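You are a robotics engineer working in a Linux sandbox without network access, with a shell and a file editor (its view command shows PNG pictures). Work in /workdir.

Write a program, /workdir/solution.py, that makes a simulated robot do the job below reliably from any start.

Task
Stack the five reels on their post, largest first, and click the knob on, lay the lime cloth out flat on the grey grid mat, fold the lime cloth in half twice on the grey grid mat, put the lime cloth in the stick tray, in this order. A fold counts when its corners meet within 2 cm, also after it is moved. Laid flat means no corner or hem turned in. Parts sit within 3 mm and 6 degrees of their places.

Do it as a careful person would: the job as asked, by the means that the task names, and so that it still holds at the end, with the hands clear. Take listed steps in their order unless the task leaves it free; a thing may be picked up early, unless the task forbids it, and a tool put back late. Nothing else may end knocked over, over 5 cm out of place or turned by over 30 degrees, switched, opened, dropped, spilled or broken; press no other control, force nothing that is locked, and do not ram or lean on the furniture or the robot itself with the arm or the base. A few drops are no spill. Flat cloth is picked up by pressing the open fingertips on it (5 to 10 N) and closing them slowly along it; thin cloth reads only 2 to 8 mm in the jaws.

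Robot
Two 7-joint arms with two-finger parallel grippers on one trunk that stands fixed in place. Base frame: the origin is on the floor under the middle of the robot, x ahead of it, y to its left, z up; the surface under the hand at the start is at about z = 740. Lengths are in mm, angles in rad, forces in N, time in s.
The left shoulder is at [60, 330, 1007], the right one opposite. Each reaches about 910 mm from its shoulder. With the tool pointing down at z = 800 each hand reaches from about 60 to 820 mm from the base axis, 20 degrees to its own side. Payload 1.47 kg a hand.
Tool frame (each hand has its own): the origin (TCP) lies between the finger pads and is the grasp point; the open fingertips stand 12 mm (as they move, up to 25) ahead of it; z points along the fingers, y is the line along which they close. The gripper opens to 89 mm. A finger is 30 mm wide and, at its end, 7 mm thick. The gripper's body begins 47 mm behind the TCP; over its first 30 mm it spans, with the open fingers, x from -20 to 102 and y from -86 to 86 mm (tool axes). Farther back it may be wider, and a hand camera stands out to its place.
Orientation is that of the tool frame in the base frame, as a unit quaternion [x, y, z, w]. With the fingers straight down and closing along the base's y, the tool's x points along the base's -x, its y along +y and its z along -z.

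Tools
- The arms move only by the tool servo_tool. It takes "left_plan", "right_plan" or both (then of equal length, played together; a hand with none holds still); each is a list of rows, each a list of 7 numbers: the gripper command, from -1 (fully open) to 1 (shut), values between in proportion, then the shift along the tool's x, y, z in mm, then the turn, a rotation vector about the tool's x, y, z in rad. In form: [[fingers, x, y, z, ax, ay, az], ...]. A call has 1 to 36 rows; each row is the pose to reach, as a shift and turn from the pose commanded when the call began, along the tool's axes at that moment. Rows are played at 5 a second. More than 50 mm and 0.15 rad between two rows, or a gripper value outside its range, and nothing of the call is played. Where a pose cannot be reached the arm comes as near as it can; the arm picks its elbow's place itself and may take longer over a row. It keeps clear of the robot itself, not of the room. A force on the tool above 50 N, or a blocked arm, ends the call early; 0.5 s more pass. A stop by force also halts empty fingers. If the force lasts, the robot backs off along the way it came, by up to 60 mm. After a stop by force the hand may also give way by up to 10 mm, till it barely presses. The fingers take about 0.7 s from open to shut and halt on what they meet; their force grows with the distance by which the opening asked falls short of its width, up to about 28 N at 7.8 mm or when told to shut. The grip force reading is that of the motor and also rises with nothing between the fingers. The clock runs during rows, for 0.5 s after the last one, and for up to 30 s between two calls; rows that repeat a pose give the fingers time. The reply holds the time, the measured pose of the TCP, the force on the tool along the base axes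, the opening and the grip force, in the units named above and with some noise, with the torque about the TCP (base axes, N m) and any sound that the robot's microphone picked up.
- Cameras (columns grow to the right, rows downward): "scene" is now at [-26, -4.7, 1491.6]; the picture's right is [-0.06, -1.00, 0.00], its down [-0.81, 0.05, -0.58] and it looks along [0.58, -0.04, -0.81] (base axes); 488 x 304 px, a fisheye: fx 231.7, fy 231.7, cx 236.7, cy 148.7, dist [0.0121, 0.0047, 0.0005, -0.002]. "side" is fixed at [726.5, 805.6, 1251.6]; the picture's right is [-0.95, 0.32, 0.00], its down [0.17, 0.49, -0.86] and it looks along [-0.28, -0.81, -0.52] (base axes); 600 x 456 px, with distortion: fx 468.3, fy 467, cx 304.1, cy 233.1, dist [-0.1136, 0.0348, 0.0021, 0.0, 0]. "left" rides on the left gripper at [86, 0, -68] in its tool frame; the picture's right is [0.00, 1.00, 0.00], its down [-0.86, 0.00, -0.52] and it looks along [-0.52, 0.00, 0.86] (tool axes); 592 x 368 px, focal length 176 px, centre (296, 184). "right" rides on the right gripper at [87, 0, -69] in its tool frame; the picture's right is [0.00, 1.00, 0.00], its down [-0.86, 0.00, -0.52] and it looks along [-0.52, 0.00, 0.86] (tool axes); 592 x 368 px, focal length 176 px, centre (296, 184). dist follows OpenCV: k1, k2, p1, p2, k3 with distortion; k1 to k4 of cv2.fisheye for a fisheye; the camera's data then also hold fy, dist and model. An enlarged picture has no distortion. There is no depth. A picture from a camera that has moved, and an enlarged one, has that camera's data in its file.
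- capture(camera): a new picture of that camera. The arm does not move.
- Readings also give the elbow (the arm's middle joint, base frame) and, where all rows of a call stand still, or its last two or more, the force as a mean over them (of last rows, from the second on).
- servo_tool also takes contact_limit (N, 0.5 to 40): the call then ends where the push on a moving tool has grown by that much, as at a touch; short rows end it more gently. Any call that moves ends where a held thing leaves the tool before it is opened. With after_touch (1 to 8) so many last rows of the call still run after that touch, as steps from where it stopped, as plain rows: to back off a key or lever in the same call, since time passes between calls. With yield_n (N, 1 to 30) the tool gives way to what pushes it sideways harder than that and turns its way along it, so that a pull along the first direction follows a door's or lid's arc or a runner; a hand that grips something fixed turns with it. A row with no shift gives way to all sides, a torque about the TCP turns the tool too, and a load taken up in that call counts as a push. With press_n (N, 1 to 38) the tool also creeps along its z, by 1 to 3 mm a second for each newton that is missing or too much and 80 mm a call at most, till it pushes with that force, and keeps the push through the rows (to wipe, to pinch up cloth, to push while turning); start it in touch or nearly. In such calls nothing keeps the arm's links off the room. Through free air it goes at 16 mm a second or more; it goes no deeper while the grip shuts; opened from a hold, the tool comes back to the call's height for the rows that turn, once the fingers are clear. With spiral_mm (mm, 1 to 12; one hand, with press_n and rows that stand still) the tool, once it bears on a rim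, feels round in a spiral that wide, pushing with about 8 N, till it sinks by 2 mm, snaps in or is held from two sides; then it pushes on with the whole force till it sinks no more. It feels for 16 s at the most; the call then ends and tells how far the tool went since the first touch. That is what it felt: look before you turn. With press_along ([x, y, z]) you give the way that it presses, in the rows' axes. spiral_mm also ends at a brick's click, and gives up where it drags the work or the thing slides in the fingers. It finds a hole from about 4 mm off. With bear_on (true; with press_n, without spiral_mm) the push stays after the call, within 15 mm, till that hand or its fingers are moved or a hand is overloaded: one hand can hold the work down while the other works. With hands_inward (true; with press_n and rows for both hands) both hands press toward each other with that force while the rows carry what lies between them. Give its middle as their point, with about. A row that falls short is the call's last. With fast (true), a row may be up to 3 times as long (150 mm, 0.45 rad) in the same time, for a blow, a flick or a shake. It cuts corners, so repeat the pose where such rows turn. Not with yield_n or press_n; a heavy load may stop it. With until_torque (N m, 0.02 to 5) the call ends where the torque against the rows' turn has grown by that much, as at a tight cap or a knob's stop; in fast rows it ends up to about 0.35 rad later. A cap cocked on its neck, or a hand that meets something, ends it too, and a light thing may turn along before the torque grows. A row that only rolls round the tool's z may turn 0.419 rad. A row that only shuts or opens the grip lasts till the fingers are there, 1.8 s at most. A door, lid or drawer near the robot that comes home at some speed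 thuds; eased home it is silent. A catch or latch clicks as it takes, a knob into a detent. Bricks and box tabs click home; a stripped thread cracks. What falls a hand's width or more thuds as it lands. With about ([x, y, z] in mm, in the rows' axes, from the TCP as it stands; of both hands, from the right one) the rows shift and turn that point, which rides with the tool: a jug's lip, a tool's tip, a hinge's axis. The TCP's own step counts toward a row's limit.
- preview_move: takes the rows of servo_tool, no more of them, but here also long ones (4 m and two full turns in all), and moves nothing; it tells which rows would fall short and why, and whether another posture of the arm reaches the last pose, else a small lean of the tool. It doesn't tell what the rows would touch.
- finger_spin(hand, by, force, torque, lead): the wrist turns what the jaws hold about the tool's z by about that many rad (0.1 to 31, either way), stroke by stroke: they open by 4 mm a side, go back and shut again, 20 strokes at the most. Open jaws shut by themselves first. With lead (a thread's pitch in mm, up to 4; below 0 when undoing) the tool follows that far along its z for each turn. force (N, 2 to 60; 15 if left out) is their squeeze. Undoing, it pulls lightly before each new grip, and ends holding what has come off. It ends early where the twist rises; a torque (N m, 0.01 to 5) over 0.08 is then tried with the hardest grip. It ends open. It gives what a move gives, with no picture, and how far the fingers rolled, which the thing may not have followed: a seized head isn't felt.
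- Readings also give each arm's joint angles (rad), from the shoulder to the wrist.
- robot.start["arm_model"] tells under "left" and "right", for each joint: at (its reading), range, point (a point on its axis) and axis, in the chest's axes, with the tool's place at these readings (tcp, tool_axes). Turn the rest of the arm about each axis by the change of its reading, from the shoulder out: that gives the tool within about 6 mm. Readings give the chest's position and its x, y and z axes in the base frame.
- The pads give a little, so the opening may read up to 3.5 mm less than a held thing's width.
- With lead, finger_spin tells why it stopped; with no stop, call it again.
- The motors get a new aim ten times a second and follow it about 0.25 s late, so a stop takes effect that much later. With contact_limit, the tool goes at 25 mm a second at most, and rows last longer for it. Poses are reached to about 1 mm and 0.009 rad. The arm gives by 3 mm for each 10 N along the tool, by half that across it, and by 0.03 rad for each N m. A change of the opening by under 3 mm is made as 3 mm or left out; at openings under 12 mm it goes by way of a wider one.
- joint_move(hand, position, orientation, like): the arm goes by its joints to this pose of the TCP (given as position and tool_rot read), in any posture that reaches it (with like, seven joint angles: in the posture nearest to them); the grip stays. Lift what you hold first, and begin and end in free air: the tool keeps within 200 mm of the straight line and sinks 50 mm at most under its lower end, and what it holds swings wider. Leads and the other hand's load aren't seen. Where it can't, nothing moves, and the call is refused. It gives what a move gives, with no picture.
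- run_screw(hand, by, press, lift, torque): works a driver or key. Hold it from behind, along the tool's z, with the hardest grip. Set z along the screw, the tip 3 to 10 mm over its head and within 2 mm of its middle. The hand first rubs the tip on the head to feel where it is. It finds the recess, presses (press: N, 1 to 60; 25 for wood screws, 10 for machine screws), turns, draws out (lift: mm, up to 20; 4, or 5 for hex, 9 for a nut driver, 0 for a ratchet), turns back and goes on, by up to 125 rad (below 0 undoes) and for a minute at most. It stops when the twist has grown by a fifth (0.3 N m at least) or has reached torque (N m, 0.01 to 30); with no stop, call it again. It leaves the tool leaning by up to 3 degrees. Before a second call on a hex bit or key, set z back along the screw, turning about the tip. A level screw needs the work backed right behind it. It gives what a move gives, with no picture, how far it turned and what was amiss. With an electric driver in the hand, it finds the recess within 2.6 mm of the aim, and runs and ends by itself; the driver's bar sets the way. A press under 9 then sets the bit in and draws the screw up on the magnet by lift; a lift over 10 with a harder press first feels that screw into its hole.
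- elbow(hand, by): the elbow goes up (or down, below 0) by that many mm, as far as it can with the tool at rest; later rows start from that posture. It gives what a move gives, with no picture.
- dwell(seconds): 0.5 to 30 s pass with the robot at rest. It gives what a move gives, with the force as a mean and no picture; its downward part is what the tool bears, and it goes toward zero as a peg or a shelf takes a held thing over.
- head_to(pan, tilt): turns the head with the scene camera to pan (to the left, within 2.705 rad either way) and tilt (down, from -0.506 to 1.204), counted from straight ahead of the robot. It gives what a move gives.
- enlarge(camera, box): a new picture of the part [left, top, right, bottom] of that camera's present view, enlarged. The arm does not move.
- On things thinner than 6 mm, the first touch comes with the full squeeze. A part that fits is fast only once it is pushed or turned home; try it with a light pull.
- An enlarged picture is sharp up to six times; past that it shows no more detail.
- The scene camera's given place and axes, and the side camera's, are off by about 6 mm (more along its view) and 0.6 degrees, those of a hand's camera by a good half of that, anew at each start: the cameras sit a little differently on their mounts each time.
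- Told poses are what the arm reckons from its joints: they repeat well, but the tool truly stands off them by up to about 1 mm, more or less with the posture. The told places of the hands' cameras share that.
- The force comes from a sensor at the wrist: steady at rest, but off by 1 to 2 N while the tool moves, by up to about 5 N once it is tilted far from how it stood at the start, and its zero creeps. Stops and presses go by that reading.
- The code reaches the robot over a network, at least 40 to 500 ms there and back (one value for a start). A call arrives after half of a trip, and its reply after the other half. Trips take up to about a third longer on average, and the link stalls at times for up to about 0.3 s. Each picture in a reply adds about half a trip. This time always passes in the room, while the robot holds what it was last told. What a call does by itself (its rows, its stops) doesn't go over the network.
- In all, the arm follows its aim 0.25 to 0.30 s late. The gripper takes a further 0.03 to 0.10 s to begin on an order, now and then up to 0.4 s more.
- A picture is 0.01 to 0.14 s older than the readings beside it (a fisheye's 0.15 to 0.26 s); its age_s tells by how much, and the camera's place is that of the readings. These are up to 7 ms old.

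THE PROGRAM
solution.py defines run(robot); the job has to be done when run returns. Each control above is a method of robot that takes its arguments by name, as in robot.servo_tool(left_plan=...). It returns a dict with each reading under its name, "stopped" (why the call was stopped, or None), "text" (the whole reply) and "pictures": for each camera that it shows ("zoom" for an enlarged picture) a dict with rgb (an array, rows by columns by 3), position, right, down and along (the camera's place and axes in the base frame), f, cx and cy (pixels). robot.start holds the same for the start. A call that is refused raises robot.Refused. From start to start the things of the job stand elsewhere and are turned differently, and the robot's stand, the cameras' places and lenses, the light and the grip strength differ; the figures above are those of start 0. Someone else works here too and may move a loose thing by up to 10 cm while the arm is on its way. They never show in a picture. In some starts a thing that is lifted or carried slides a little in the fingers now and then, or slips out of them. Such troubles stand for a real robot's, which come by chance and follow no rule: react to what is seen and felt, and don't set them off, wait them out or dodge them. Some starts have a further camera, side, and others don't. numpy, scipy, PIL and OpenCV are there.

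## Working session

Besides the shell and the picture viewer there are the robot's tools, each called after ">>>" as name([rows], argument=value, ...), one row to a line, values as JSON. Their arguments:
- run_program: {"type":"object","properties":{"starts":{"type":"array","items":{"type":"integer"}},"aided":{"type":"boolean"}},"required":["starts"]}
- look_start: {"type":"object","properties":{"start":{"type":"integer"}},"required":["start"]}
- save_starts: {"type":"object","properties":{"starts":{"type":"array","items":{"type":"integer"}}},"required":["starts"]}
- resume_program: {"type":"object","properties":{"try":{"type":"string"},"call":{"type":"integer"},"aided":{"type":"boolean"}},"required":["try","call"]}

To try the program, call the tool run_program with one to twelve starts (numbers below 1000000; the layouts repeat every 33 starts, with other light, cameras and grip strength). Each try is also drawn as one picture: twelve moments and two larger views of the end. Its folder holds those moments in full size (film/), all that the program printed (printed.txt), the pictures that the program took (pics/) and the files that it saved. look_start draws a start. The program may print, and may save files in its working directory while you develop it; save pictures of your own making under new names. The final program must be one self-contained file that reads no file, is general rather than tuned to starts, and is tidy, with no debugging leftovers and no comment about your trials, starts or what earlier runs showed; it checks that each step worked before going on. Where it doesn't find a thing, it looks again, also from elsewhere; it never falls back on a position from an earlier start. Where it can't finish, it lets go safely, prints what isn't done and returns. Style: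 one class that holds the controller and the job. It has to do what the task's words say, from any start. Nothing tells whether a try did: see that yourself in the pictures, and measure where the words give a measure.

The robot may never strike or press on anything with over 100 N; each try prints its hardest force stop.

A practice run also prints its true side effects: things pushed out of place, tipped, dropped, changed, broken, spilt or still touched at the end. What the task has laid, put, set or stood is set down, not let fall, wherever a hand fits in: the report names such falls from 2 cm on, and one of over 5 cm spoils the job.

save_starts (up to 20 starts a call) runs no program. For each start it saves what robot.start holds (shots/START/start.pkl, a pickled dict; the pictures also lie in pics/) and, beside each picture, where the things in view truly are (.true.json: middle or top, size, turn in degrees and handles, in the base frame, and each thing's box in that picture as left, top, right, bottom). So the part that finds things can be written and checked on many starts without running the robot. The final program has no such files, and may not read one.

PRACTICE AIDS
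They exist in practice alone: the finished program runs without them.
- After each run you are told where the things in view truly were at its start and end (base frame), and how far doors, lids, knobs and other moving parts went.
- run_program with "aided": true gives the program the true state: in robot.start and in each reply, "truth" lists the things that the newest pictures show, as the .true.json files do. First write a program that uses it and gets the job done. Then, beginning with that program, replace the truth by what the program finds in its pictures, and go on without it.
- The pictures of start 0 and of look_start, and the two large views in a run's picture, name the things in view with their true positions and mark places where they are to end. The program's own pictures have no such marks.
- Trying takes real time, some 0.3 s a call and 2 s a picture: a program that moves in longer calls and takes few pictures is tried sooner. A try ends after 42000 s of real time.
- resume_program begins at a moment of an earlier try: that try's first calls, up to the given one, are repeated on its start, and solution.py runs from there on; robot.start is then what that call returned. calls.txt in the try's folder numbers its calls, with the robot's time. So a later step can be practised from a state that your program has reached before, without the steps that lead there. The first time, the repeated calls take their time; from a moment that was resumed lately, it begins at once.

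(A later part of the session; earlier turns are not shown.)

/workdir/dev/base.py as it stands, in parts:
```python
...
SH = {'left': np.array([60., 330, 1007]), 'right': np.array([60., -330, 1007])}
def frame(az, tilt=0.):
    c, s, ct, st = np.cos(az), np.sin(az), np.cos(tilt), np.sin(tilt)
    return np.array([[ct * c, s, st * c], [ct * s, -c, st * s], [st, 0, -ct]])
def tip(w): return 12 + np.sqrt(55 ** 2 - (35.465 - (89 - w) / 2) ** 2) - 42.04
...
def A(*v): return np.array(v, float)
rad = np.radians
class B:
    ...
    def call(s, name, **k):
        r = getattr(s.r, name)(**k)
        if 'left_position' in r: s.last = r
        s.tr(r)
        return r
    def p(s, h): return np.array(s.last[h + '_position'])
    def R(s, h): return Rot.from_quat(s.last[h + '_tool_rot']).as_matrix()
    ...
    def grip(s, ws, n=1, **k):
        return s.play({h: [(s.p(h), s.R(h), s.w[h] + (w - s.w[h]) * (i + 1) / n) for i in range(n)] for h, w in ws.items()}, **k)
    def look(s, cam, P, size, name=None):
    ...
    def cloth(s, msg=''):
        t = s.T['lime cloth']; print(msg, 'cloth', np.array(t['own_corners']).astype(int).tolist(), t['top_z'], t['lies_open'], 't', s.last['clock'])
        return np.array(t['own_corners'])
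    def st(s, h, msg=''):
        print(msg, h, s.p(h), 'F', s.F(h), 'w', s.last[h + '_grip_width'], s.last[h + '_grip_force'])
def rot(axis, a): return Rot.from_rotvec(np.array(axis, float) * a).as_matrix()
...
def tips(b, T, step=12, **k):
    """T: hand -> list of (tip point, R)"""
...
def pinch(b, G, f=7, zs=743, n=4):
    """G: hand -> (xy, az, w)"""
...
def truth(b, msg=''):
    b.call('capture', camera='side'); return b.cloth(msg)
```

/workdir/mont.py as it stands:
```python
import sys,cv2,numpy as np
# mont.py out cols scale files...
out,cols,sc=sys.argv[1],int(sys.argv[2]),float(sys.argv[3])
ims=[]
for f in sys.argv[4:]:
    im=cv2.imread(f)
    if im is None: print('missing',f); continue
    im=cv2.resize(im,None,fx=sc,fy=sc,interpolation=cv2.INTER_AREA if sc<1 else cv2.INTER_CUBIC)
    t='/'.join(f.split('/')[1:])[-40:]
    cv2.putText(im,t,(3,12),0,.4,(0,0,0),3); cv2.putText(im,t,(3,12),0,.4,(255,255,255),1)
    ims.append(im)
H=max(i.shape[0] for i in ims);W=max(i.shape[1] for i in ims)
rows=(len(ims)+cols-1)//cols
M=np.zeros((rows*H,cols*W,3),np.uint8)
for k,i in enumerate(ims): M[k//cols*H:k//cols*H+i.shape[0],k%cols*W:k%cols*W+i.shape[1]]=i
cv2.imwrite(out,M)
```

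View /workdir/pics/m.png

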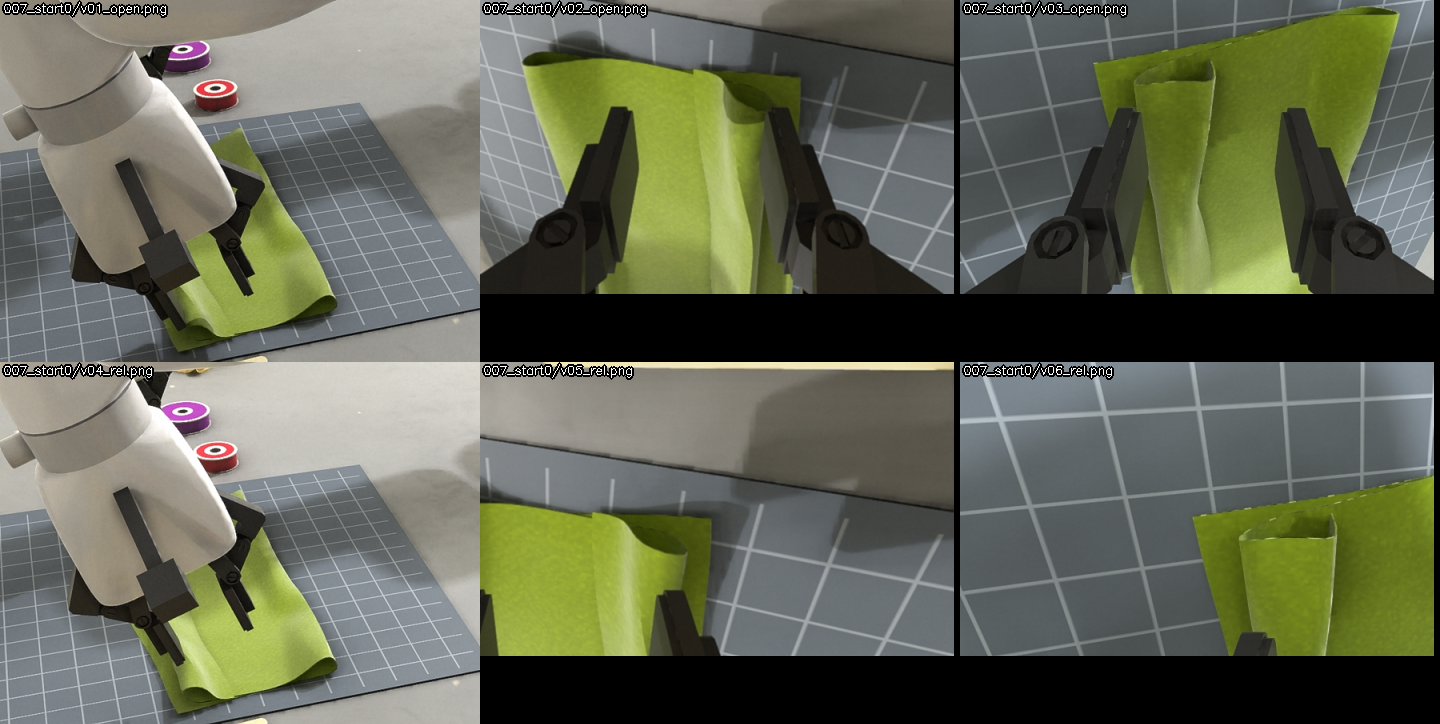

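```bash
cd /workdir
cat > dev/e5.py <<'E'
def run(robot):
    b = B(robot); t0 = time.time()
    C = b.cloth()
    ex = (C[3] - C[0]); ex[2] = 0; ex /= np.linalg.norm(ex); ey = A(-ex[1], ex[0], 0)
    a = np.arctan2(ex[1], ex[0])
    pinch(b, {'left': ((C[0] + C[3]) / 2 - ey * 28, a + np.pi / 2, 40), 'right': ((C[1] + C[2]) / 2 + ey * 28, a - np.pi / 2, 40)})
    for h in SH: b.look(h, b.p(h) - [0, 0, 20], 140, 'shut')
    P = {h: b.p(h) * A(1, 1, 0) + A(0, 0, 743) for h in SH}; R = {h: b.R(h) for h in SH}
    truth(b)
    Rt = {h: rot(ey, rad(-15)) @ R[h] for h in SH}
    tips(b, {h: [(P[h] + A(0, 0, 60), R[h]), (P[h] + A(0, 0, 150), Rt[h])] for h in SH})
    for h in SH: b.st(h, 'up')
    b.look('side', [660, -50, 800], 500, 'up'); C = truth(b, 'up')
    tips(b, {h: [(P[h] + A(0, 0, 150) + ex * 40, Rt[h]), (P[h] + A(0, 0, 115), Rt[h]), (P[h] + A(0, 0, 70) - ex * 50, Rt[h])] for h in SH})
    b.look('side', [620, -50, 780], 400, 'mid'); truth(b, 'mid')
    Rt = {h: rot(ey, rad(-30)) @ R[h] for h in SH}
    tips(b, {h: [(P[h] + A(0, 0, 30) - ex * 100, Rt[h]), (P[h] + A(0, 0, 14) - ex * 130, Rt[h])] for h in SH})
    b.look('side', [620, -50, 780], 400, 'end'); truth(b, 'end')
    for h in SH: b.st(h, 'end'); b.look(h, b.p(h) - [0, 0, 20], 140, 'end')
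    b.grip({h: 24 for h in SH}, 1)
    tips(b, {h: [(b.p(h) + b.R(h)[:, 2] * (tip(24) - 90), b.R(h))] for h in SH})
    b.look('side', [620, -50, 780], 400, 'rel'); C = truth(b, 'rel')
    b.look('scene', [620, -50, 780], 400, 'rel')
    print(time.time() - t0)
E
cat dev/base.py dev/e5.py > solution.py
```

```text
(no output)
```

>>> run_program(starts=[0], aided=true)

```text
start 0: the program ran to its end; ended at 60 s after 32 calls; force stops 0; side effects: none; picture: runs/008_start0/film.png
truly, at the start (base frame, mm): ribbon post middle [324.0, 98.0, 794.0], turned 93.0 degrees; purple satin reel middle [602.0, -403.0, 748.0], turned -164.0 degrees; orange satin reel middle [531.0, 229.0, 748.0], turned 4.0 degrees; red satin reel middle [585.0, -292.0, 748.0], turned 173.0 degrees; teal satin reel middle [460.0, 216.0, 748.0], turned -11.0 degrees; pink satin reel middle [362.0, -7.0, 748.0], turned -25.0 degrees; post knob middle [659.0, -323.0, 750.0], turned 85.0 degrees; lime cloth middle [669.0, -48.0, 742.0], its own corners [[505.0, 102.0, 743.0], [520.0, -200.0, 743.0], [823.0, -191.0, 743.0], [808.0, 111.0, 745.0]], 100% lying open; grey grid mat top [635.0, -55.0, 742.0], turned 90.0 degrees; stick tray top [735.0, 290.0, 744.0], turned -85.0 degrees; stick tray middle [735.0, 290.0, 752.0], turned -85.0 degrees
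truly, at the end (base frame, mm): ribbon post middle [324.0, 98.0, 794.0], turned 93.0 degrees; purple satin reel middle [602.0, -403.0, 748.0], turned -164.0 degrees; orange satin reel middle [531.0, 229.0, 748.0], turned 4.0 degrees; red satin reel middle [585.0, -292.0, 748.0], turned 173.0 degrees; teal satin reel middle [460.0, 216.0, 748.0], turned -11.0 degrees; pink satin reel middle [362.0, -7.0, 748.0], turned -25.0 degrees; post knob middle [659.0, -323.0, 750.0], turned 85.0 degrees; lime cloth middle [596.0, -47.0, 744.0], its own corners [[659.0, 114.0, 743.0], [677.0, -189.0, 743.0], [678.0, -192.0, 744.0], [655.0, 109.0, 746.0]], 53% lying open; grey grid mat top [635.0, -55.0, 742.0], turned 90.0 degrees; stick tray top [735.0, 290.0, 744.0], turned -85.0 degrees; stick tray middle [735.0, 290.0, 752.0], turned -85.0 degrees
 cloth [[505, 102, 743], [520, -200, 743], [823, -191, 743], [808, 111, 745]] 745.0 1.0 t 0.0
press left [658.1  77.5 767.4] F [-0.8  0.7  6.7] w 39.9 0.4
press right [ 672.2 -167.3  767.4] F [-1.9 -0.1  7.3] w 40.2 0.6
shut left [659.1  77.2 768. ] F [-0.4  0.2  7.5] w 2.8 4.0
shut right [ 673.  -166.9  768.1] F [-1.2  0.6  6.8] w 2.1 27.8
 cloth [[525, 102, 743], [543, -200, 743], [808, -190, 743], [787, 111, 745]] 757.0 0.9 t 36.4
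off left [-1.6  0.3 -5.7]
off right [-1.6 -0.7 -5.9]
up left [651.1  77.4 910.7] F [-0.6 -0.2  0.3] w 2.1 27.8
up right [ 665.  -167.8  910.5] F [ 0.3  0.1 -0.3] w 2.1 27.8
up cloth [[660, 110, 751], [676, -192, 750], [680, -197, 752], [675, 104, 757]] 900.0 0.09 t 42.3
mid cloth [[682, 111, 743], [702, -189, 743], [706, -195, 744], [691, 107, 745]] 826.0 0.34 t 47.2
end cloth [[659, 114, 743], [677, -189, 743], [679, -192, 744], [655, 109, 746]] 769.0 0.52 t 51.0
end left [517.2  74.4 778.1] F [-0.1  0.  -0.2] w 2.1 28.3
end right [ 530.9 -170.9  778.5] F [ 0.   0.2 -0.2] w 2.1 27.9
rel cloth [[659, 114, 743], [677, -189, 743], [678, -192, 744], [655, 109, 746]] 758.0 0.53 t 57.7
134.73479104042053
```

```bash
cd /workdir; R=$(ls -d runs/* | tail -1); python3 mont.py pics/m.png 3 0.8 $R/v*.png
```

```text
(no output)
```

View /workdir/pics/m.png

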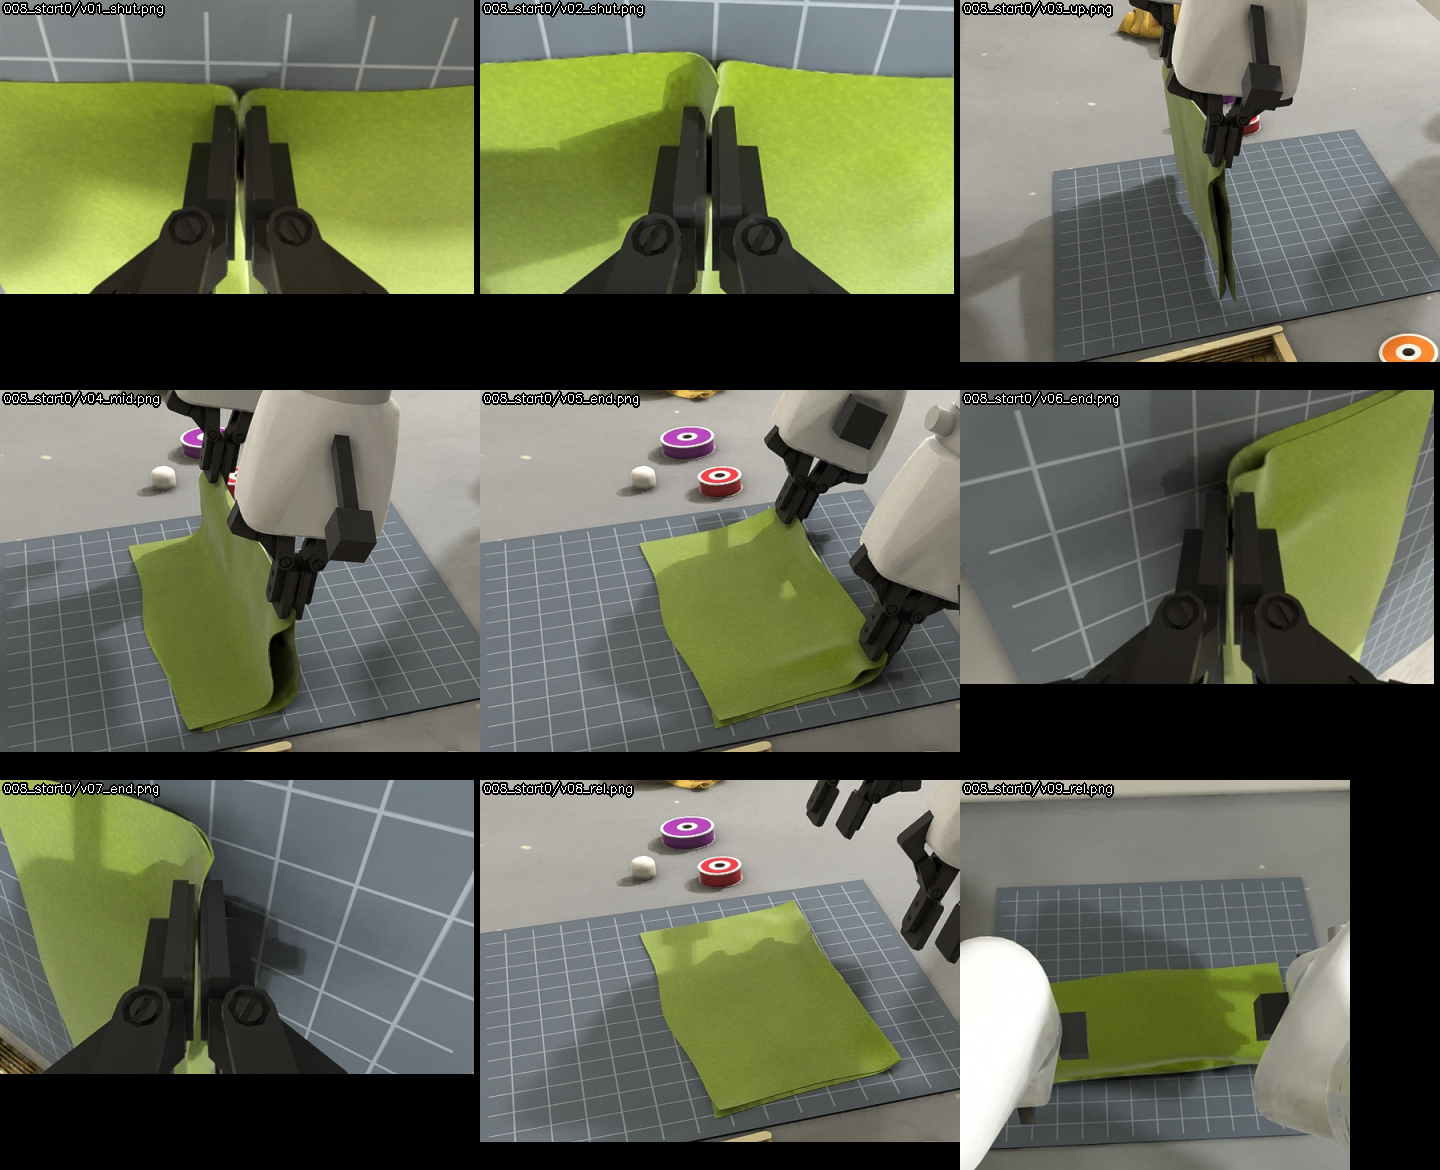

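```bash
cd /workdir
cat > dev/e6.py <<'E'
def run(robot):
    b = B(robot); t0 = time.time()
    C = truth(b)
    ey = (C[0] + C[3] - C[1] - C[2]); ey[2] = 0; ey /= np.linalg.norm(ey); ex = A(ey[1], -ey[0], 0)
    a = np.arctan2(ex[1], ex[0])
    tips(b, {'left': [(A(450, 250, 950), frame(rad(45)))], 'right': [(A(450, -300, 950), frame(rad(0)))]}, step=40)
    h = 'left'
    M = C.mean(0) - ex * 72
    pinch(b, {h: (M, a, 44)}, zs=745)
    b.look(h, b.p(h) - [0, 0, 20], 200, 'shut')
    P = b.p(h) * A(1, 1, 0) + A(0, 0, 743); R = b.R(h)
    truth(b)
    tips(b, {h: [(P + A(0, 0, 60), R)]})
    b.look('side', [600, -50, 780], 400, 'up')
    tips(b, {h: [(P + A(0, 0, 160), R)]})
    b.st(h, 'up')
    b.look('side', [600, -50, 800], 400, 'up'); C = truth(b, 'up')
    b.look(h, b.p(h) - [0, 0, 70], 300, 'up')
    d = ey
    Rt = rot(np.cross([0, 0, 1], d), rad(15)) @ R
    tips(b, {h: [(P + A(0, 0, 155) - d * 90, Rt), (P + A(0, 0, 115) - d * 50, Rt), (P + A(0, 0, 70), Rt)]})
    b.look('side', [600, -50, 780], 400, 'mid'); truth(b, 'mid')
    Rt = rot(np.cross([0, 0, 1], d), rad(30)) @ R
    tips(b, {h: [(P + A(0, 0, 30) + d * 50, Rt), (P + A(0, 0, 16) + d * 80, Rt)]})
    truth(b, 'end')
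    b.st(h, 'end'); b.look(h, b.p(h) - [0, 0, 20], 240, 'end')
    b.grip({h: 24}, 1)
    tips(b, {h: [(b.p(h) + b.R(h)[:, 2] * (tip(24) - 120), b.R(h))]})
    b.look('side', [600, -50, 780], 400, 'rel'); C = truth(b, 'rel')
    b.look('scene', [600, -50, 780], 400, 'rel')
    b.look(h, [600, -50, 750], 300, 'rel')
    print(time.time() - t0)
E
cat dev/base.py dev/e6.py > solution.py
```

```text
(no output)
```

>>> resume_program(try="008_start0", call=32, aided=true)

```text
start 0: the program ran to its end; ended at 102 s after 35 calls; force stops 0; side effects: none; picture: runs/009_start0/film.png
truly, at the start (base frame, mm): ribbon post middle [324.0, 98.0, 794.0], turned 93.0 degrees; purple satin reel middle [602.0, -403.0, 748.0], turned -164.0 degrees; orange satin reel middle [531.0, 229.0, 748.0], turned 4.0 degrees; red satin reel middle [585.0, -292.0, 748.0], turned 173.0 degrees; teal satin reel middle [460.0, 216.0, 748.0], turned -11.0 degrees; pink satin reel middle [362.0, -7.0, 748.0], turned -25.0 degrees; post knob middle [659.0, -323.0, 750.0], turned 85.0 degrees; lime cloth middle [669.0, -48.0, 742.0], its own corners [[505.0, 102.0, 743.0], [520.0, -200.0, 743.0], [823.0, -191.0, 743.0], [808.0, 111.0, 745.0]], 100% lying open; grey grid mat top [635.0, -55.0, 742.0], turned 90.0 degrees; stick tray top [735.0, 290.0, 744.0], turned -85.0 degrees; stick tray middle [735.0, 290.0, 752.0], turned -85.0 degrees
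truly, at the end (base frame, mm): ribbon post middle [324.0, 98.0, 794.0], turned 93.0 degrees; purple satin reel middle [602.0, -403.0, 748.0], turned -164.0 degrees; orange satin reel middle [531.0, 229.0, 748.0], turned 4.0 degrees; red satin reel middle [585.0, -292.0, 748.0], turned 173.0 degrees; teal satin reel middle [460.0, 216.0, 748.0], turned -11.0 degrees; pink satin reel middle [362.0, -7.0, 748.0], turned -25.0 degrees; post knob middle [659.0, -323.0, 750.0], turned 85.0 degrees; lime cloth middle [594.0, -45.0, 759.0], its own corners [[568.0, 44.0, 743.0], [624.0, -162.0, 743.0], [691.0, -77.0, 743.0], [629.0, -62.0, 744.0]], 26% lying open; grey grid mat top [635.0, -55.0, 742.0], turned 90.0 degrees; stick tray top [735.0, 290.0, 744.0], turned -85.0 degrees; stick tray middle [735.0, 290.0, 752.0], turned -85.0 degrees; yellow painting t-shirt middle [590.0, -669.0, 765.0], its own corners (two of the hem, then the upper outer ends) [[580.0, -692.0, 741.0], [574.0, -669.0, 793.0], [540.0, -753.0, 741.0], [550.0, -573.0, 741.0]], the middle of its top edge [717.0, -730.0, 747.0], 21% lying open
 cloth [[659, 114, 743], [677, -189, 743], [678, -192, 744], [655, 109, 746]] 758.0 0.53 t 59.7
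press left [596.2 -44.3 767.2] F [-1.3  0.3  6.8] w 44.4 1.0
shut left [596.7 -44.4 768.3] F [0.  0.3 7.5] w 8.0 25.3
 cloth [[664, 94, 743], [677, -171, 743], [679, -173, 744], [661, 88, 746]] 776.0 0.46 t 74.7
off left [-1.3  1.2 -5.1]
up left [597.6 -44.2 926.9] F [ 0.1  0.5 -0.4] w 7.3 24.1
up cloth [[610, 81, 743], [648, -157, 743], [667, -19, 771], [639, -28, 764]] 918.0 0.22 t 81.7
mid cloth [[565, 18, 743], [657, -162, 743], [678, -126, 743], [631, -96, 747]] 826.0 0.22 t 88.9
end cloth [[568, 44, 743], [624, -162, 744], [688, -77, 743], [629, -62, 744]] 803.0 0.25 t 93.2
end left [590.6  47.8 780.7] F [ 0.1  0.7 -0.4] w 6.6 23.4
rel cloth [[568, 44, 743], [624, -162, 743], [691, -77, 743], [629, -62, 744]] 802.0 0.26 t 98.8
97.02883291244507
```

```bash
cd /workdir; R=$(ls -d runs/* | tail -1); python3 mont.py pics/m.png 3 0.8 $R/v*.png
```

```text
(no output)
```

View /workdir/pics/m.png

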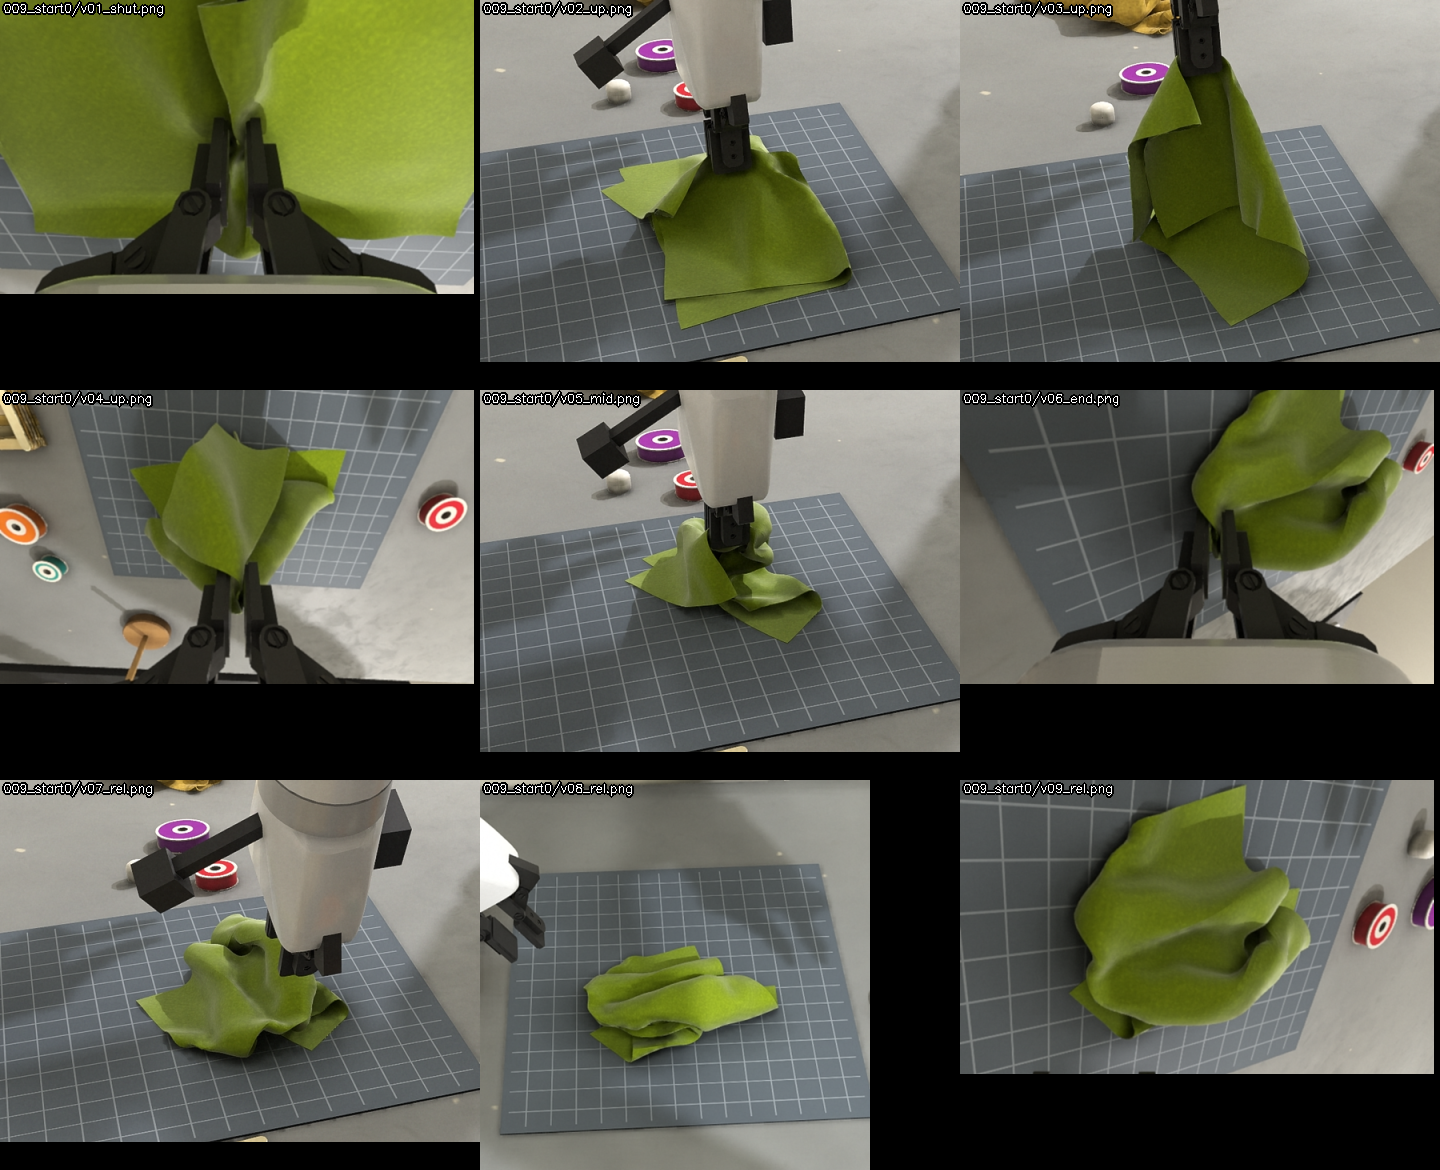

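```bash
cd /workdir
cat > dev/e7.py <<'E'
def run(robot):
    b = B(robot); t0 = time.time()
    C = truth(b)
    ey = (C[0] + C[3] - C[1] - C[2]); ey[2] = 0; ey /= np.linalg.norm(ey); ex = A(ey[1], -ey[0], 0)
    a = np.arctan2(ex[1], ex[0])
    tips(b, {'left': [(A(450, 250, 950), frame(rad(45)))], 'right': [(A(450, -300, 950), frame(rad(0)))]}, step=40)
    h = 'left'
    M = C.mean(0) - ex * INSET
    pinch(b, {h: (M, a, W)}, zs=745, f=FORCE, n=N)
    b.look(h, b.p(h) - [0, 0, 20], 120, 'shut')
    P = b.p(h) * A(1, 1, 0) + A(0, 0, 743); R = b.R(h)
    truth(b)
    tips(b, {h: [(P + A(0, 0, 40), R)]})
    b.st(h, 'up'); truth(b, 'up'); b.look(h, b.p(h) - [0, 0, 20], 160, 'up')
    tips(b, {h: [(P + A(0, 0, 155), R)]})
    b.st(h, 'up')
    b.look('side', [620, -50, 820], 350, 'up'); C = truth(b, 'up')
    print(time.time() - t0)
E
(cat dev/base.py dev/e7.py; echo "INSET,W,FORCE,N=24,50,8,5") > solution.py
```

```text
(no output)
```

>>> resume_program(try="008_start0", call=32, aided=true)

```text
start 0: the program ran to its end; ended at 84 s after 17 calls; force stops 0; side effects: rc cloth is still touched; picture: runs/010_start0/film.png
truly, at the start (base frame, mm): ribbon post middle [324.0, 98.0, 794.0], turned 93.0 degrees; purple satin reel middle [602.0, -403.0, 748.0], turned -164.0 degrees; orange satin reel middle [531.0, 229.0, 748.0], turned 4.0 degrees; red satin reel middle [585.0, -292.0, 748.0], turned 173.0 degrees; teal satin reel middle [460.0, 216.0, 748.0], turned -11.0 degrees; pink satin reel middle [362.0, -7.0, 748.0], turned -25.0 degrees; post knob middle [659.0, -323.0, 750.0], turned 85.0 degrees; lime cloth middle [669.0, -48.0, 742.0], its own corners [[505.0, 102.0, 743.0], [520.0, -200.0, 743.0], [823.0, -191.0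, 743.0], [808.0, 111.0, 745.0]], 100% lying open; grey grid mat top [635.0, -55.0, 742.0], turned 90.0 degrees; stick tray top [735.0, 290.0, 744.0], turned -85.0 degrees; stick tray middle [735.0, 290.0, 752.0], turned -85.0 degrees
truly, at the end (base frame, mm): ribbon post middle [324.0, 98.0, 794.0], turned 93.0 degrees; purple satin reel middle [602.0, -403.0, 748.0], turned -164.0 degrees; orange satin reel middle [531.0, 229.0, 748.0], turned 4.0 degrees; red satin reel middle [585.0, -292.0, 748.0], turned 173.0 degrees; teal satin reel middle [460.0, 216.0, 748.0], turned -11.0 degrees; pink satin reel middle [362.0, -7.0, 748.0], turned -25.0 degrees; post knob middle [659.0, -323.0, 750.0], turned 85.0 degrees; lime cloth middle [617.0, -45.0, 824.0], its own corners [[703.0, -23.0, 769.0], [684.0, -28.0, 769.0], [676.0, -33.0, 765.0], [680.0, -16.0, 770.0]], 13% lying open; grey grid mat top [635.0, -55.0, 742.0], turned 90.0 degrees; stick tray top [735.0, 290.0, 744.0], turned -85.0 degrees; stick tray middle [735.0, 290.0, 752.0], turned -85.0 degrees; yellow painting t-shirt middle [590.0, -669.0, 765.0], its own corners (two of the hem, then the upper outer ends) [[580.0, -692.0, 741.0], [574.0, -669.0, 793.0], [540.0, -753.0, 741.0], [550.0, -573.0, 741.0]], the middle of its top edge [717.0, -730.0, 747.0], 21% lying open
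 cloth [[659, 114, 743], [677, -189, 743], [678, -192, 744], [655, 109, 746]] 758.0 0.53 t 59.7
short left 5.046705910173451 [640.3 -37.4 974.2] [np.float64(643.3051032716899), np.float64(-41.12539861897469), np.float64(975.8)] [0.679, 1.107, -0.656, 0.363, 0.588, 1.742, 0.529] 
press left [645.  -41.8 766.5] F [-1.1  0.5  7.6] w 50.4 0.9
shut left [645.6 -42.4 768.5] F [ 0.8 -0.5  7. ] w 3.5 27.3
 cloth [[677, 92, 743], [691, -168, 743], [694, -170, 744], [677, 81, 746]] 769.0 0.48 t 74.5
off left [-1.3  2.4 -6.5]
up left [644.2 -39.9 800.7] F [ 0.3  0.2 -0.1] w 3.5 28.0
up cloth [[681, 88, 743], [695, -154, 743], [698, -155, 744], [681, 78, 746]] 790.0 0.46 t 77.7
up left [644.8 -42.9 922.4] F [ 0.1  0.1 -0.1] w 3.5 28.3
up cloth [[703, -23, 769], [684, -28, 769], [676, -33, 765], [680, -16, 770]] 912.0 0.13 t 82.2
62.14482307434082
```

```bash
cd /workdir; (cat dev/base.py dev/e7.py; echo "INSET,W,FORCE,N=68,70,8,8") > solution.py
```

```text
(no output)
```

>>> resume_program(try="008_start0", call=32, aided=true)

```text
start 0: the program ran to its end; ended at 89 s after 17 calls; force stops 0; side effects: rc cloth is still touched; picture: runs/011_start0/film.png
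truly, at the start (base frame, mm): ribbon post middle [324.0, 98.0, 794.0], turned 93.0 degrees; purple satin reel middle [602.0, -403.0, 748.0], turned -164.0 degrees; orange satin reel middle [531.0, 229.0, 748.0], turned 4.0 degrees; red satin reel middle [585.0, -292.0, 748.0], turned 173.0 degrees; teal satin reel middle [460.0, 216.0, 748.0], turned -11.0 degrees; pink satin reel middle [362.0, -7.0, 748.0], turned -25.0 degrees; post knob middle [659.0, -323.0, 750.0], turned 85.0 degrees; lime cloth middle [669.0, -48.0, 742.0], its own corners [[505.0, 102.0, 743.0], [520.0, -200.0, 743.0], [823.0, -191.0, 743.0], [808.0, 111.0, 745.0]], 100% lying open; grey grid mat top [635.0, -55.0, 742.0], turned 90.0 degrees; stick tray top [735.0, 290.0, 744.0], turned -85.0 degrees; stick tray middle [735.0, 290.0, 752.0], turned -85.0 degrees
truly, at the end (base frame, mm): ribbon post middle [324.0, 98.0, 794.0], turned 93.0 degrees; purple satin reel middle [602.0, -403.0, 748.0], turned -164.0 degrees; orange satin reel middle [531.0, 229.0, 748.0], turned 4.0 degrees; red satin reel middle [585.0, -292.0, 748.0], turned 173.0 degrees; teal satin reel middle [460.0, 216.0, 748.0], turned -11.0 degrees; pink satin reel middle [362.0, -7.0, 748.0], turned -25.0 degrees; post knob middle [659.0, -323.0, 750.0], turned 85.0 degrees; lime cloth middle [598.0, -47.0, 843.0], its own corners [[666.0, -30.0, 746.0], [665.0, -51.0, 777.0], [671.0, -56.0, 781.0], [671.0, -27.0, 779.0]], 7% lying open; grey grid mat top [635.0, -55.0, 742.0], turned 90.0 degrees; stick tray top [735.0, 290.0, 744.0], turned -85.0 degrees; stick tray middle [735.0, 290.0, 752.0], turned -85.0 degrees; yellow painting t-shirt middle [590.0, -669.0, 765.0], its own corners (two of the hem,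 then the upper outer ends) [[580.0, -692.0, 741.0], [574.0, -669.0, 793.0], [540.0, -753.0, 741.0], [550.0, -573.0, 741.0]], the middle of its top edge [717.0, -730.0, 747.0], 21% lying open
 cloth [[659, 114, 743], [677, -189, 743], [678, -192, 744], [655, 109, 746]] 758.0 0.53 t 59.7
press left [601.2 -45.8 761.8] F [-1.7  1.   7.2] w 70.7 2.1
shut left [601.7 -47.3 768.2] F [-0.3 -0.7  8.7] w 3.5 4.1
 cloth [[666, 84, 743], [676, -161, 743], [677, -160, 743], [664, 77, 746]] 784.0 0.42 t 79.5
off left [-1.7  2.3 -6.5]
up left [599.9 -44.8 800.7] F [-0.4  0.  -0.1] w 2.4 27.4
up cloth [[666, 89, 743], [675, -146, 743], [677, -145, 743], [670, 69, 745]] 806.0 0.41 t 82.7
up left [601.7 -47.4 922.2] F [ 0.1  0.1 -0.2] w 2.4 27.9
up cloth [[666, -29, 746], [665, -51, 777], [671, -55, 781], [671, -27, 779]] 926.0 0.07 t 87.2
87.99357080459595
```

```bash
cd /workdir; python3 mont.py pics/m.png 3 0.9 $(for R in $(ls -d runs/* | tail -2); do ls $R/v*.png; done)
```

```text
(no output)
```

View /workdir/pics/m.png

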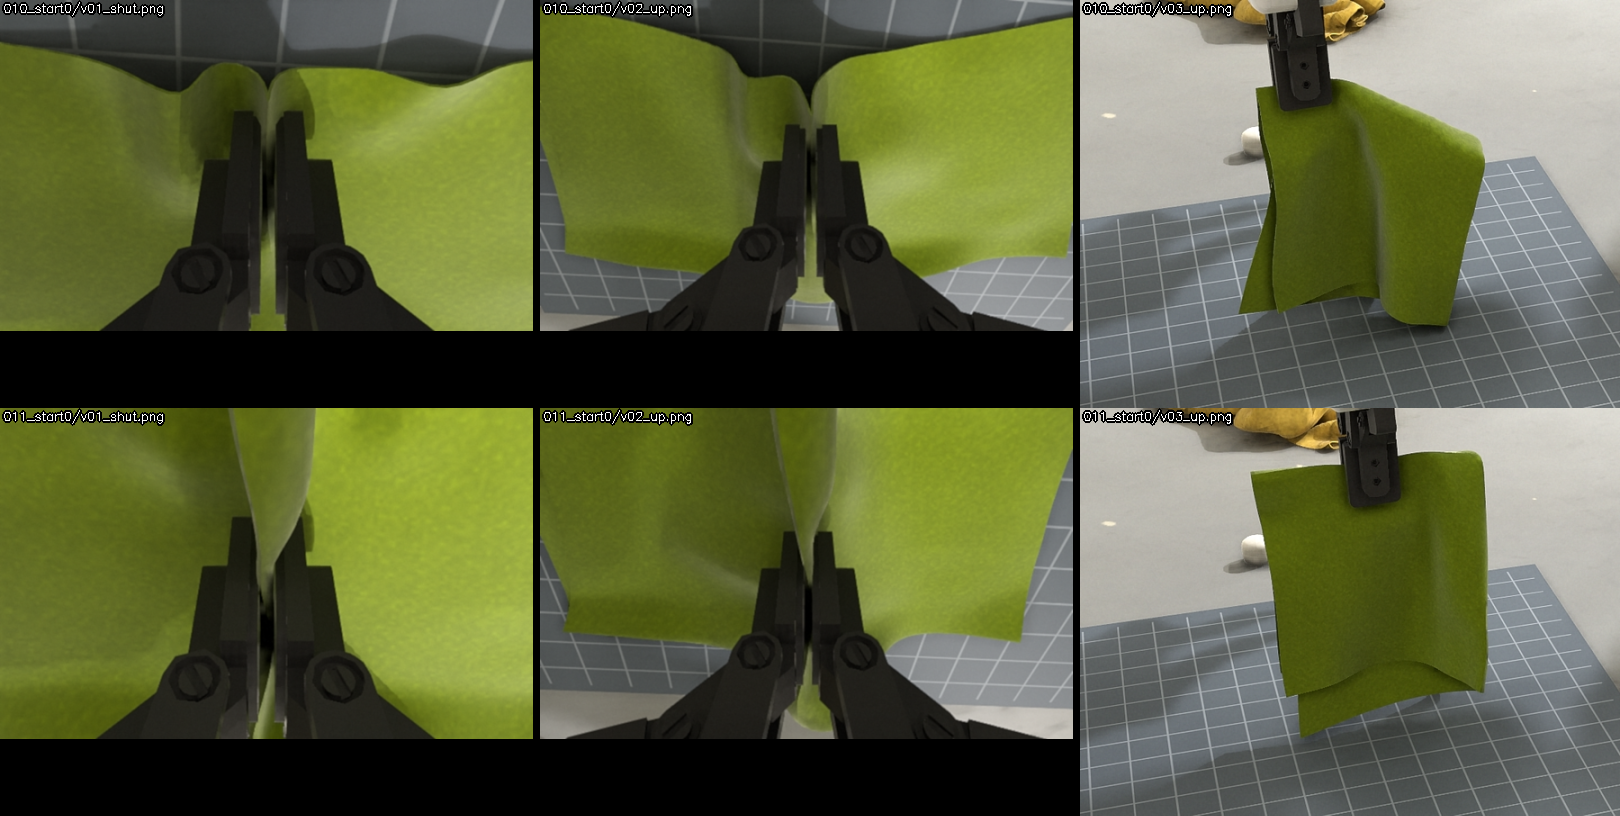

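```bash
cd /workdir
cat >> dev/base.py <<'E'
def gaps(b, msg=''):
    b.call('capture', camera='side'); t = b.T['lime cloth']; C = np.array(t['own_corners'])
    print(msg, C.astype(int).tolist(), 'maxgap %.0f' % max(np.linalg.norm(p - q) for p in C for q in C), 'top', t['top_z'], t['lies_open'])
    return C
E
cat > dev/e8.py <<'E'
def run(robot):
    b = B(robot); t0 = time.time()
    b.call('capture', camera='side'); C = np.array(b.T['lime cloth']['own_corners'])
    ey = (C[0] + C[3] - C[1] - C[2]); ey[2] = 0; ey /= np.linalg.norm(ey); ex = A(ey[1], -ey[0], 0)
    a = np.arctan2(ex[1], ex[0])
    tips(b, {'left': [(A(450, 250, 900), frame(rad(45)))], 'right': [(A(450, -300, 950), frame(rad(0)))]}, step=40)
    h = 'left'
    M = C.mean(0) - ex * INSET
    pinch(b, {h: (M, a, W)}, zs=745, f=FORCE, n=N)
    b.call('dwell', seconds=.5); b.st(h, 'held')
    b.look(h, b.p(h) - [0, 0, 20], 120, 'shut')
    P = b.p(h) * A(1, 1, 0) + A(0, 0, 743); R = b.R(h)
    R1 = rot(ey, rad(-TILT)) @ R
    H = 150 - W / 2
    tips(b, {h: [(P + A(0, 0, 60), R), (P + A(0, 0, H + UP), R1)]})
    b.st(h, 'up')
    b.look('side', [620, -50, 820], 350, 'up'); gaps(b, 'up')
    d = ey; n = np.cross([0, 0, 1], d)
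    tips(b, {h: [(P + A(0, 0, H + UP) - d * 100, R1), (P + A(0, 0, H) - d * 70, rot(n, rad(10)) @ R1), (P + A(0, 0, H - 40) - d * 25, rot(n, rad(20)) @ R)]})
    b.look('side', [600, -50, 780], 350, 'mid'); gaps(b, 'mid')
    Rt = rot(n, rad(35)) @ R
    tips(b, {h: [(P + A(0, 0, 35) + d * 40, Rt), (P + A(0, 0, 14) + d * 70, Rt)]})
    b.grip({h: 24}, 1)
    tips(b, {h: [(b.p(h) + b.R(h)[:, 2] * (tip(24) - 140), b.R(h))]})
    gaps(b, 'rel')
    b.look('scene', [600, -50, 750], 300, 'rel')
    print(time.time() - t0)
E
(cat dev/base.py dev/e8.py; echo "INSET,W,FORCE,N,TILT,UP=45,60,8,10,0,45") > solution.py
```

```text
(no output)
```

>>> resume_program(try="008_start0", call=32, aided=true)

```text
start 0: the program ran to its end; ended at 96 s after 23 calls; force stops 0; side effects: none; picture: runs/012_start0/film.png
truly, at the start (base frame, mm): ribbon post middle [324.0, 98.0, 794.0], turned 93.0 degrees; purple satin reel middle [602.0, -403.0, 748.0], turned -164.0 degrees; orange satin reel middle [531.0, 229.0, 748.0], turned 4.0 degrees; red satin reel middle [585.0, -292.0, 748.0], turned 173.0 degrees; teal satin reel middle [460.0, 216.0, 748.0], turned -11.0 degrees; pink satin reel middle [362.0, -7.0, 748.0], turned -25.0 degrees; post knob middle [659.0, -323.0, 750.0], turned 85.0 degrees; lime cloth middle [669.0, -48.0, 742.0], its own corners [[505.0, 102.0, 743.0], [520.0, -200.0, 743.0], [823.0, -191.0, 743.0], [808.0, 111.0, 745.0]], 100% lying open; grey grid mat top [635.0, -55.0, 742.0], turned 90.0 degrees; stick tray top [735.0, 290.0, 744.0], turned -85.0 degrees; stick tray middle [735.0, 290.0, 752.0], turned -85.0 degrees
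truly, at the end (base frame, mm): ribbon post middle [324.0, 98.0, 794.0], turned 93.0 degrees; purple satin reel middle [602.0, -403.0, 748.0], turned -164.0 degrees; orange satin reel middle [531.0, 229.0, 748.0], turned 4.0 degrees; red satin reel middle [585.0, -292.0, 748.0], turned 173.0 degrees; teal satin reel middle [460.0, 216.0, 748.0], turned -11.0 degrees; pink satin reel middle [362.0, -7.0, 748.0], turned -25.0 degrees; post knob middle [659.0, -323.0, 750.0], turned 85.0 degrees; lime cloth middle [612.0, -48.0, 755.0], its own corners [[597.0, 61.0, 743.0], [689.0, -165.0, 743.0], [681.0, -83.0, 743.0], [660.0, -47.0, 743.0]], 29% lying open; grey grid mat top [635.0, -55.0, 742.0], turned 90.0 degrees; stick tray top [735.0, 290.0, 744.0], turned -85.0 degrees; stick tray middle [735.0, 290.0, 752.0], turned -85.0 degrees; yellow painting t-shirt middle [590.0, -669.0, 765.0], its own corners (two of the hem, then the upper outer ends) [[580.0, -692.0, 741.0], [574.0, -669.0, 793.0], [540.0, -753.0, 741.0], [550.0, -573.0, 741.0]], the middle of its top edge [717.0, -730.0, 747.0], 21% lying open
press left [623.8 -43.6 764.3] F [-2.1  0.7  7.8] w 60.9 1.8
shut left [624.6 -44.4 768.5] F [ 0.3 -0.8  7.4] w 9.4 25.7
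held left [624.6 -44.4 768.5] F [ 0.3 -0.9  7.2] w 9.4 26.4
off left [-0.7  1.3 -6.5]
up left [623.7 -43.  925.7] F [ 0.1  0.1 -0.6] w 9.1 25.9
up [[648, 87, 743], [686, -162, 743], [690, -39, 783], [667, -19, 781]] maxgap 252 top 930.0 0.24
off left [  0.9 -26.3  83.4]
mid [[594, 56, 743], [690, -164, 743], [688, -86, 784], [674, -67, 784]] maxgap 240 top 932.0 0.22
rel [[597, 61, 743], [689, -165, 743], [681, -83, 743], [660, -47, 743]] maxgap 244 top 796.0 0.29
73.93411588668823
```

```bash
cd /workdir; (cat dev/base.py dev/e8.py; echo "INSET,W,FORCE,N,TILT,UP=66,60,12,12,0,30") > solution.py
```

```text
(no output)
```

>>> resume_program(try="008_start0", call=32, aided=true)

```text
start 0: the program ran to its end; ended at 101 s after 23 calls; force stops 0; side effects: none; picture: runs/013_start0/film.png
truly, at the start (base frame, mm): ribbon post middle [324.0, 98.0, 794.0], turned 93.0 degrees; purple satin reel middle [602.0, -403.0, 748.0], turned -164.0 degrees; orange satin reel middle [531.0, 229.0, 748.0], turned 4.0 degrees; red satin reel middle [585.0, -292.0, 748.0], turned 173.0 degrees; teal satin reel middle [460.0, 216.0, 748.0], turned -11.0 degrees; pink satin reel middle [362.0, -7.0, 748.0], turned -25.0 degrees; post knob middle [659.0, -323.0, 750.0], turned 85.0 degrees; lime cloth middle [669.0, -48.0, 742.0], its own corners [[505.0, 102.0, 743.0], [520.0, -200.0, 743.0], [823.0, -191.0, 743.0], [808.0, 111.0, 745.0]], 100% lying open; grey grid mat top [635.0, -55.0, 742.0], turned 90.0 degrees; stick tray top [735.0, 290.0, 744.0], turned -85.0 degrees; stick tray middle [735.0, 290.0, 752.0], turned -85.0 degrees
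truly, at the end (base frame, mm): ribbon post middle [324.0, 98.0, 794.0], turned 93.0 degrees; purple satin reel middle [602.0, -403.0, 748.0], turned -164.0 degrees; orange satin reel middle [531.0, 229.0, 748.0], turned 4.0 degrees; red satin reel middle [585.0, -292.0, 748.0], turned 173.0 degrees; teal satin reel middle [460.0, 216.0, 748.0], turned -11.0 degrees; pink satin reel middle [362.0, -7.0, 748.0], turned -25.0 degrees; post knob middle [659.0, -323.0, 750.0], turned 85.0 degrees; lime cloth middle [599.0, -52.0, 756.0], its own corners [[567.0, 22.0, 743.0], [620.0, -178.0, 743.0], [698.0, -77.0, 743.0], [682.0, -80.0, 743.0]], 28% lying open; grey grid mat top [635.0, -55.0, 742.0], turned 90.0 degrees; stick tray top [735.0, 290.0, 744.0], turned -85.0 degrees; stick tray middle [735.0, 290.0, 752.0], turned -85.0 degrees; yellow painting t-shirt middle [590.0, -669.0, 765.0], its own corners (two of the hem, then the upper outer ends) [[580.0, -692.0, 741.0], [574.0, -669.0, 793.0], [540.0, -753.0, 741.0], [550.0, -573.0, 741.0]], the middle of its top edge [717.0, -730.0, 747.0], 21% lying open
press left [603.4 -44.6 764. ] F [-2.7  1.9 12.8] w 61.2 3.6
shut left [604.9 -44.5 768.5] F [ 0.2  0.6 11.5] w 10.8 27.3
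held left [604.9 -44.5 768.5] F [ 0.1  0.7 11.6] w 10.8 28.0
off left [-1.5  1.  -9.2]
up left [603.1 -43.5 908. ] F [ 0.2  0.2 -0.4] w 10.8 28.1
up [[618, 86, 743], [654, -165, 743], [681, -25, 762], [672, -23, 762]] maxgap 254 top 904.0 0.27
off left [  4.2 -56.3  69.6]
mid [[569, 16, 743], [653, -176, 743], [689, -94, 771], [678, -93, 769]] maxgap 210 top 912.0 0.21
rel [[567, 22, 743], [620, -178, 743], [698, -77, 743], [682, -80, 743]] maxgap 207 top 799.0 0.28
97.13173604011536
```

```bash
cd /workdir; python3 mont.py pics/m.png 4 0.7 $(for R in $(ls -d runs/* | tail -2); do ls $R/v*.png; done)
```

```text
(no output)
```

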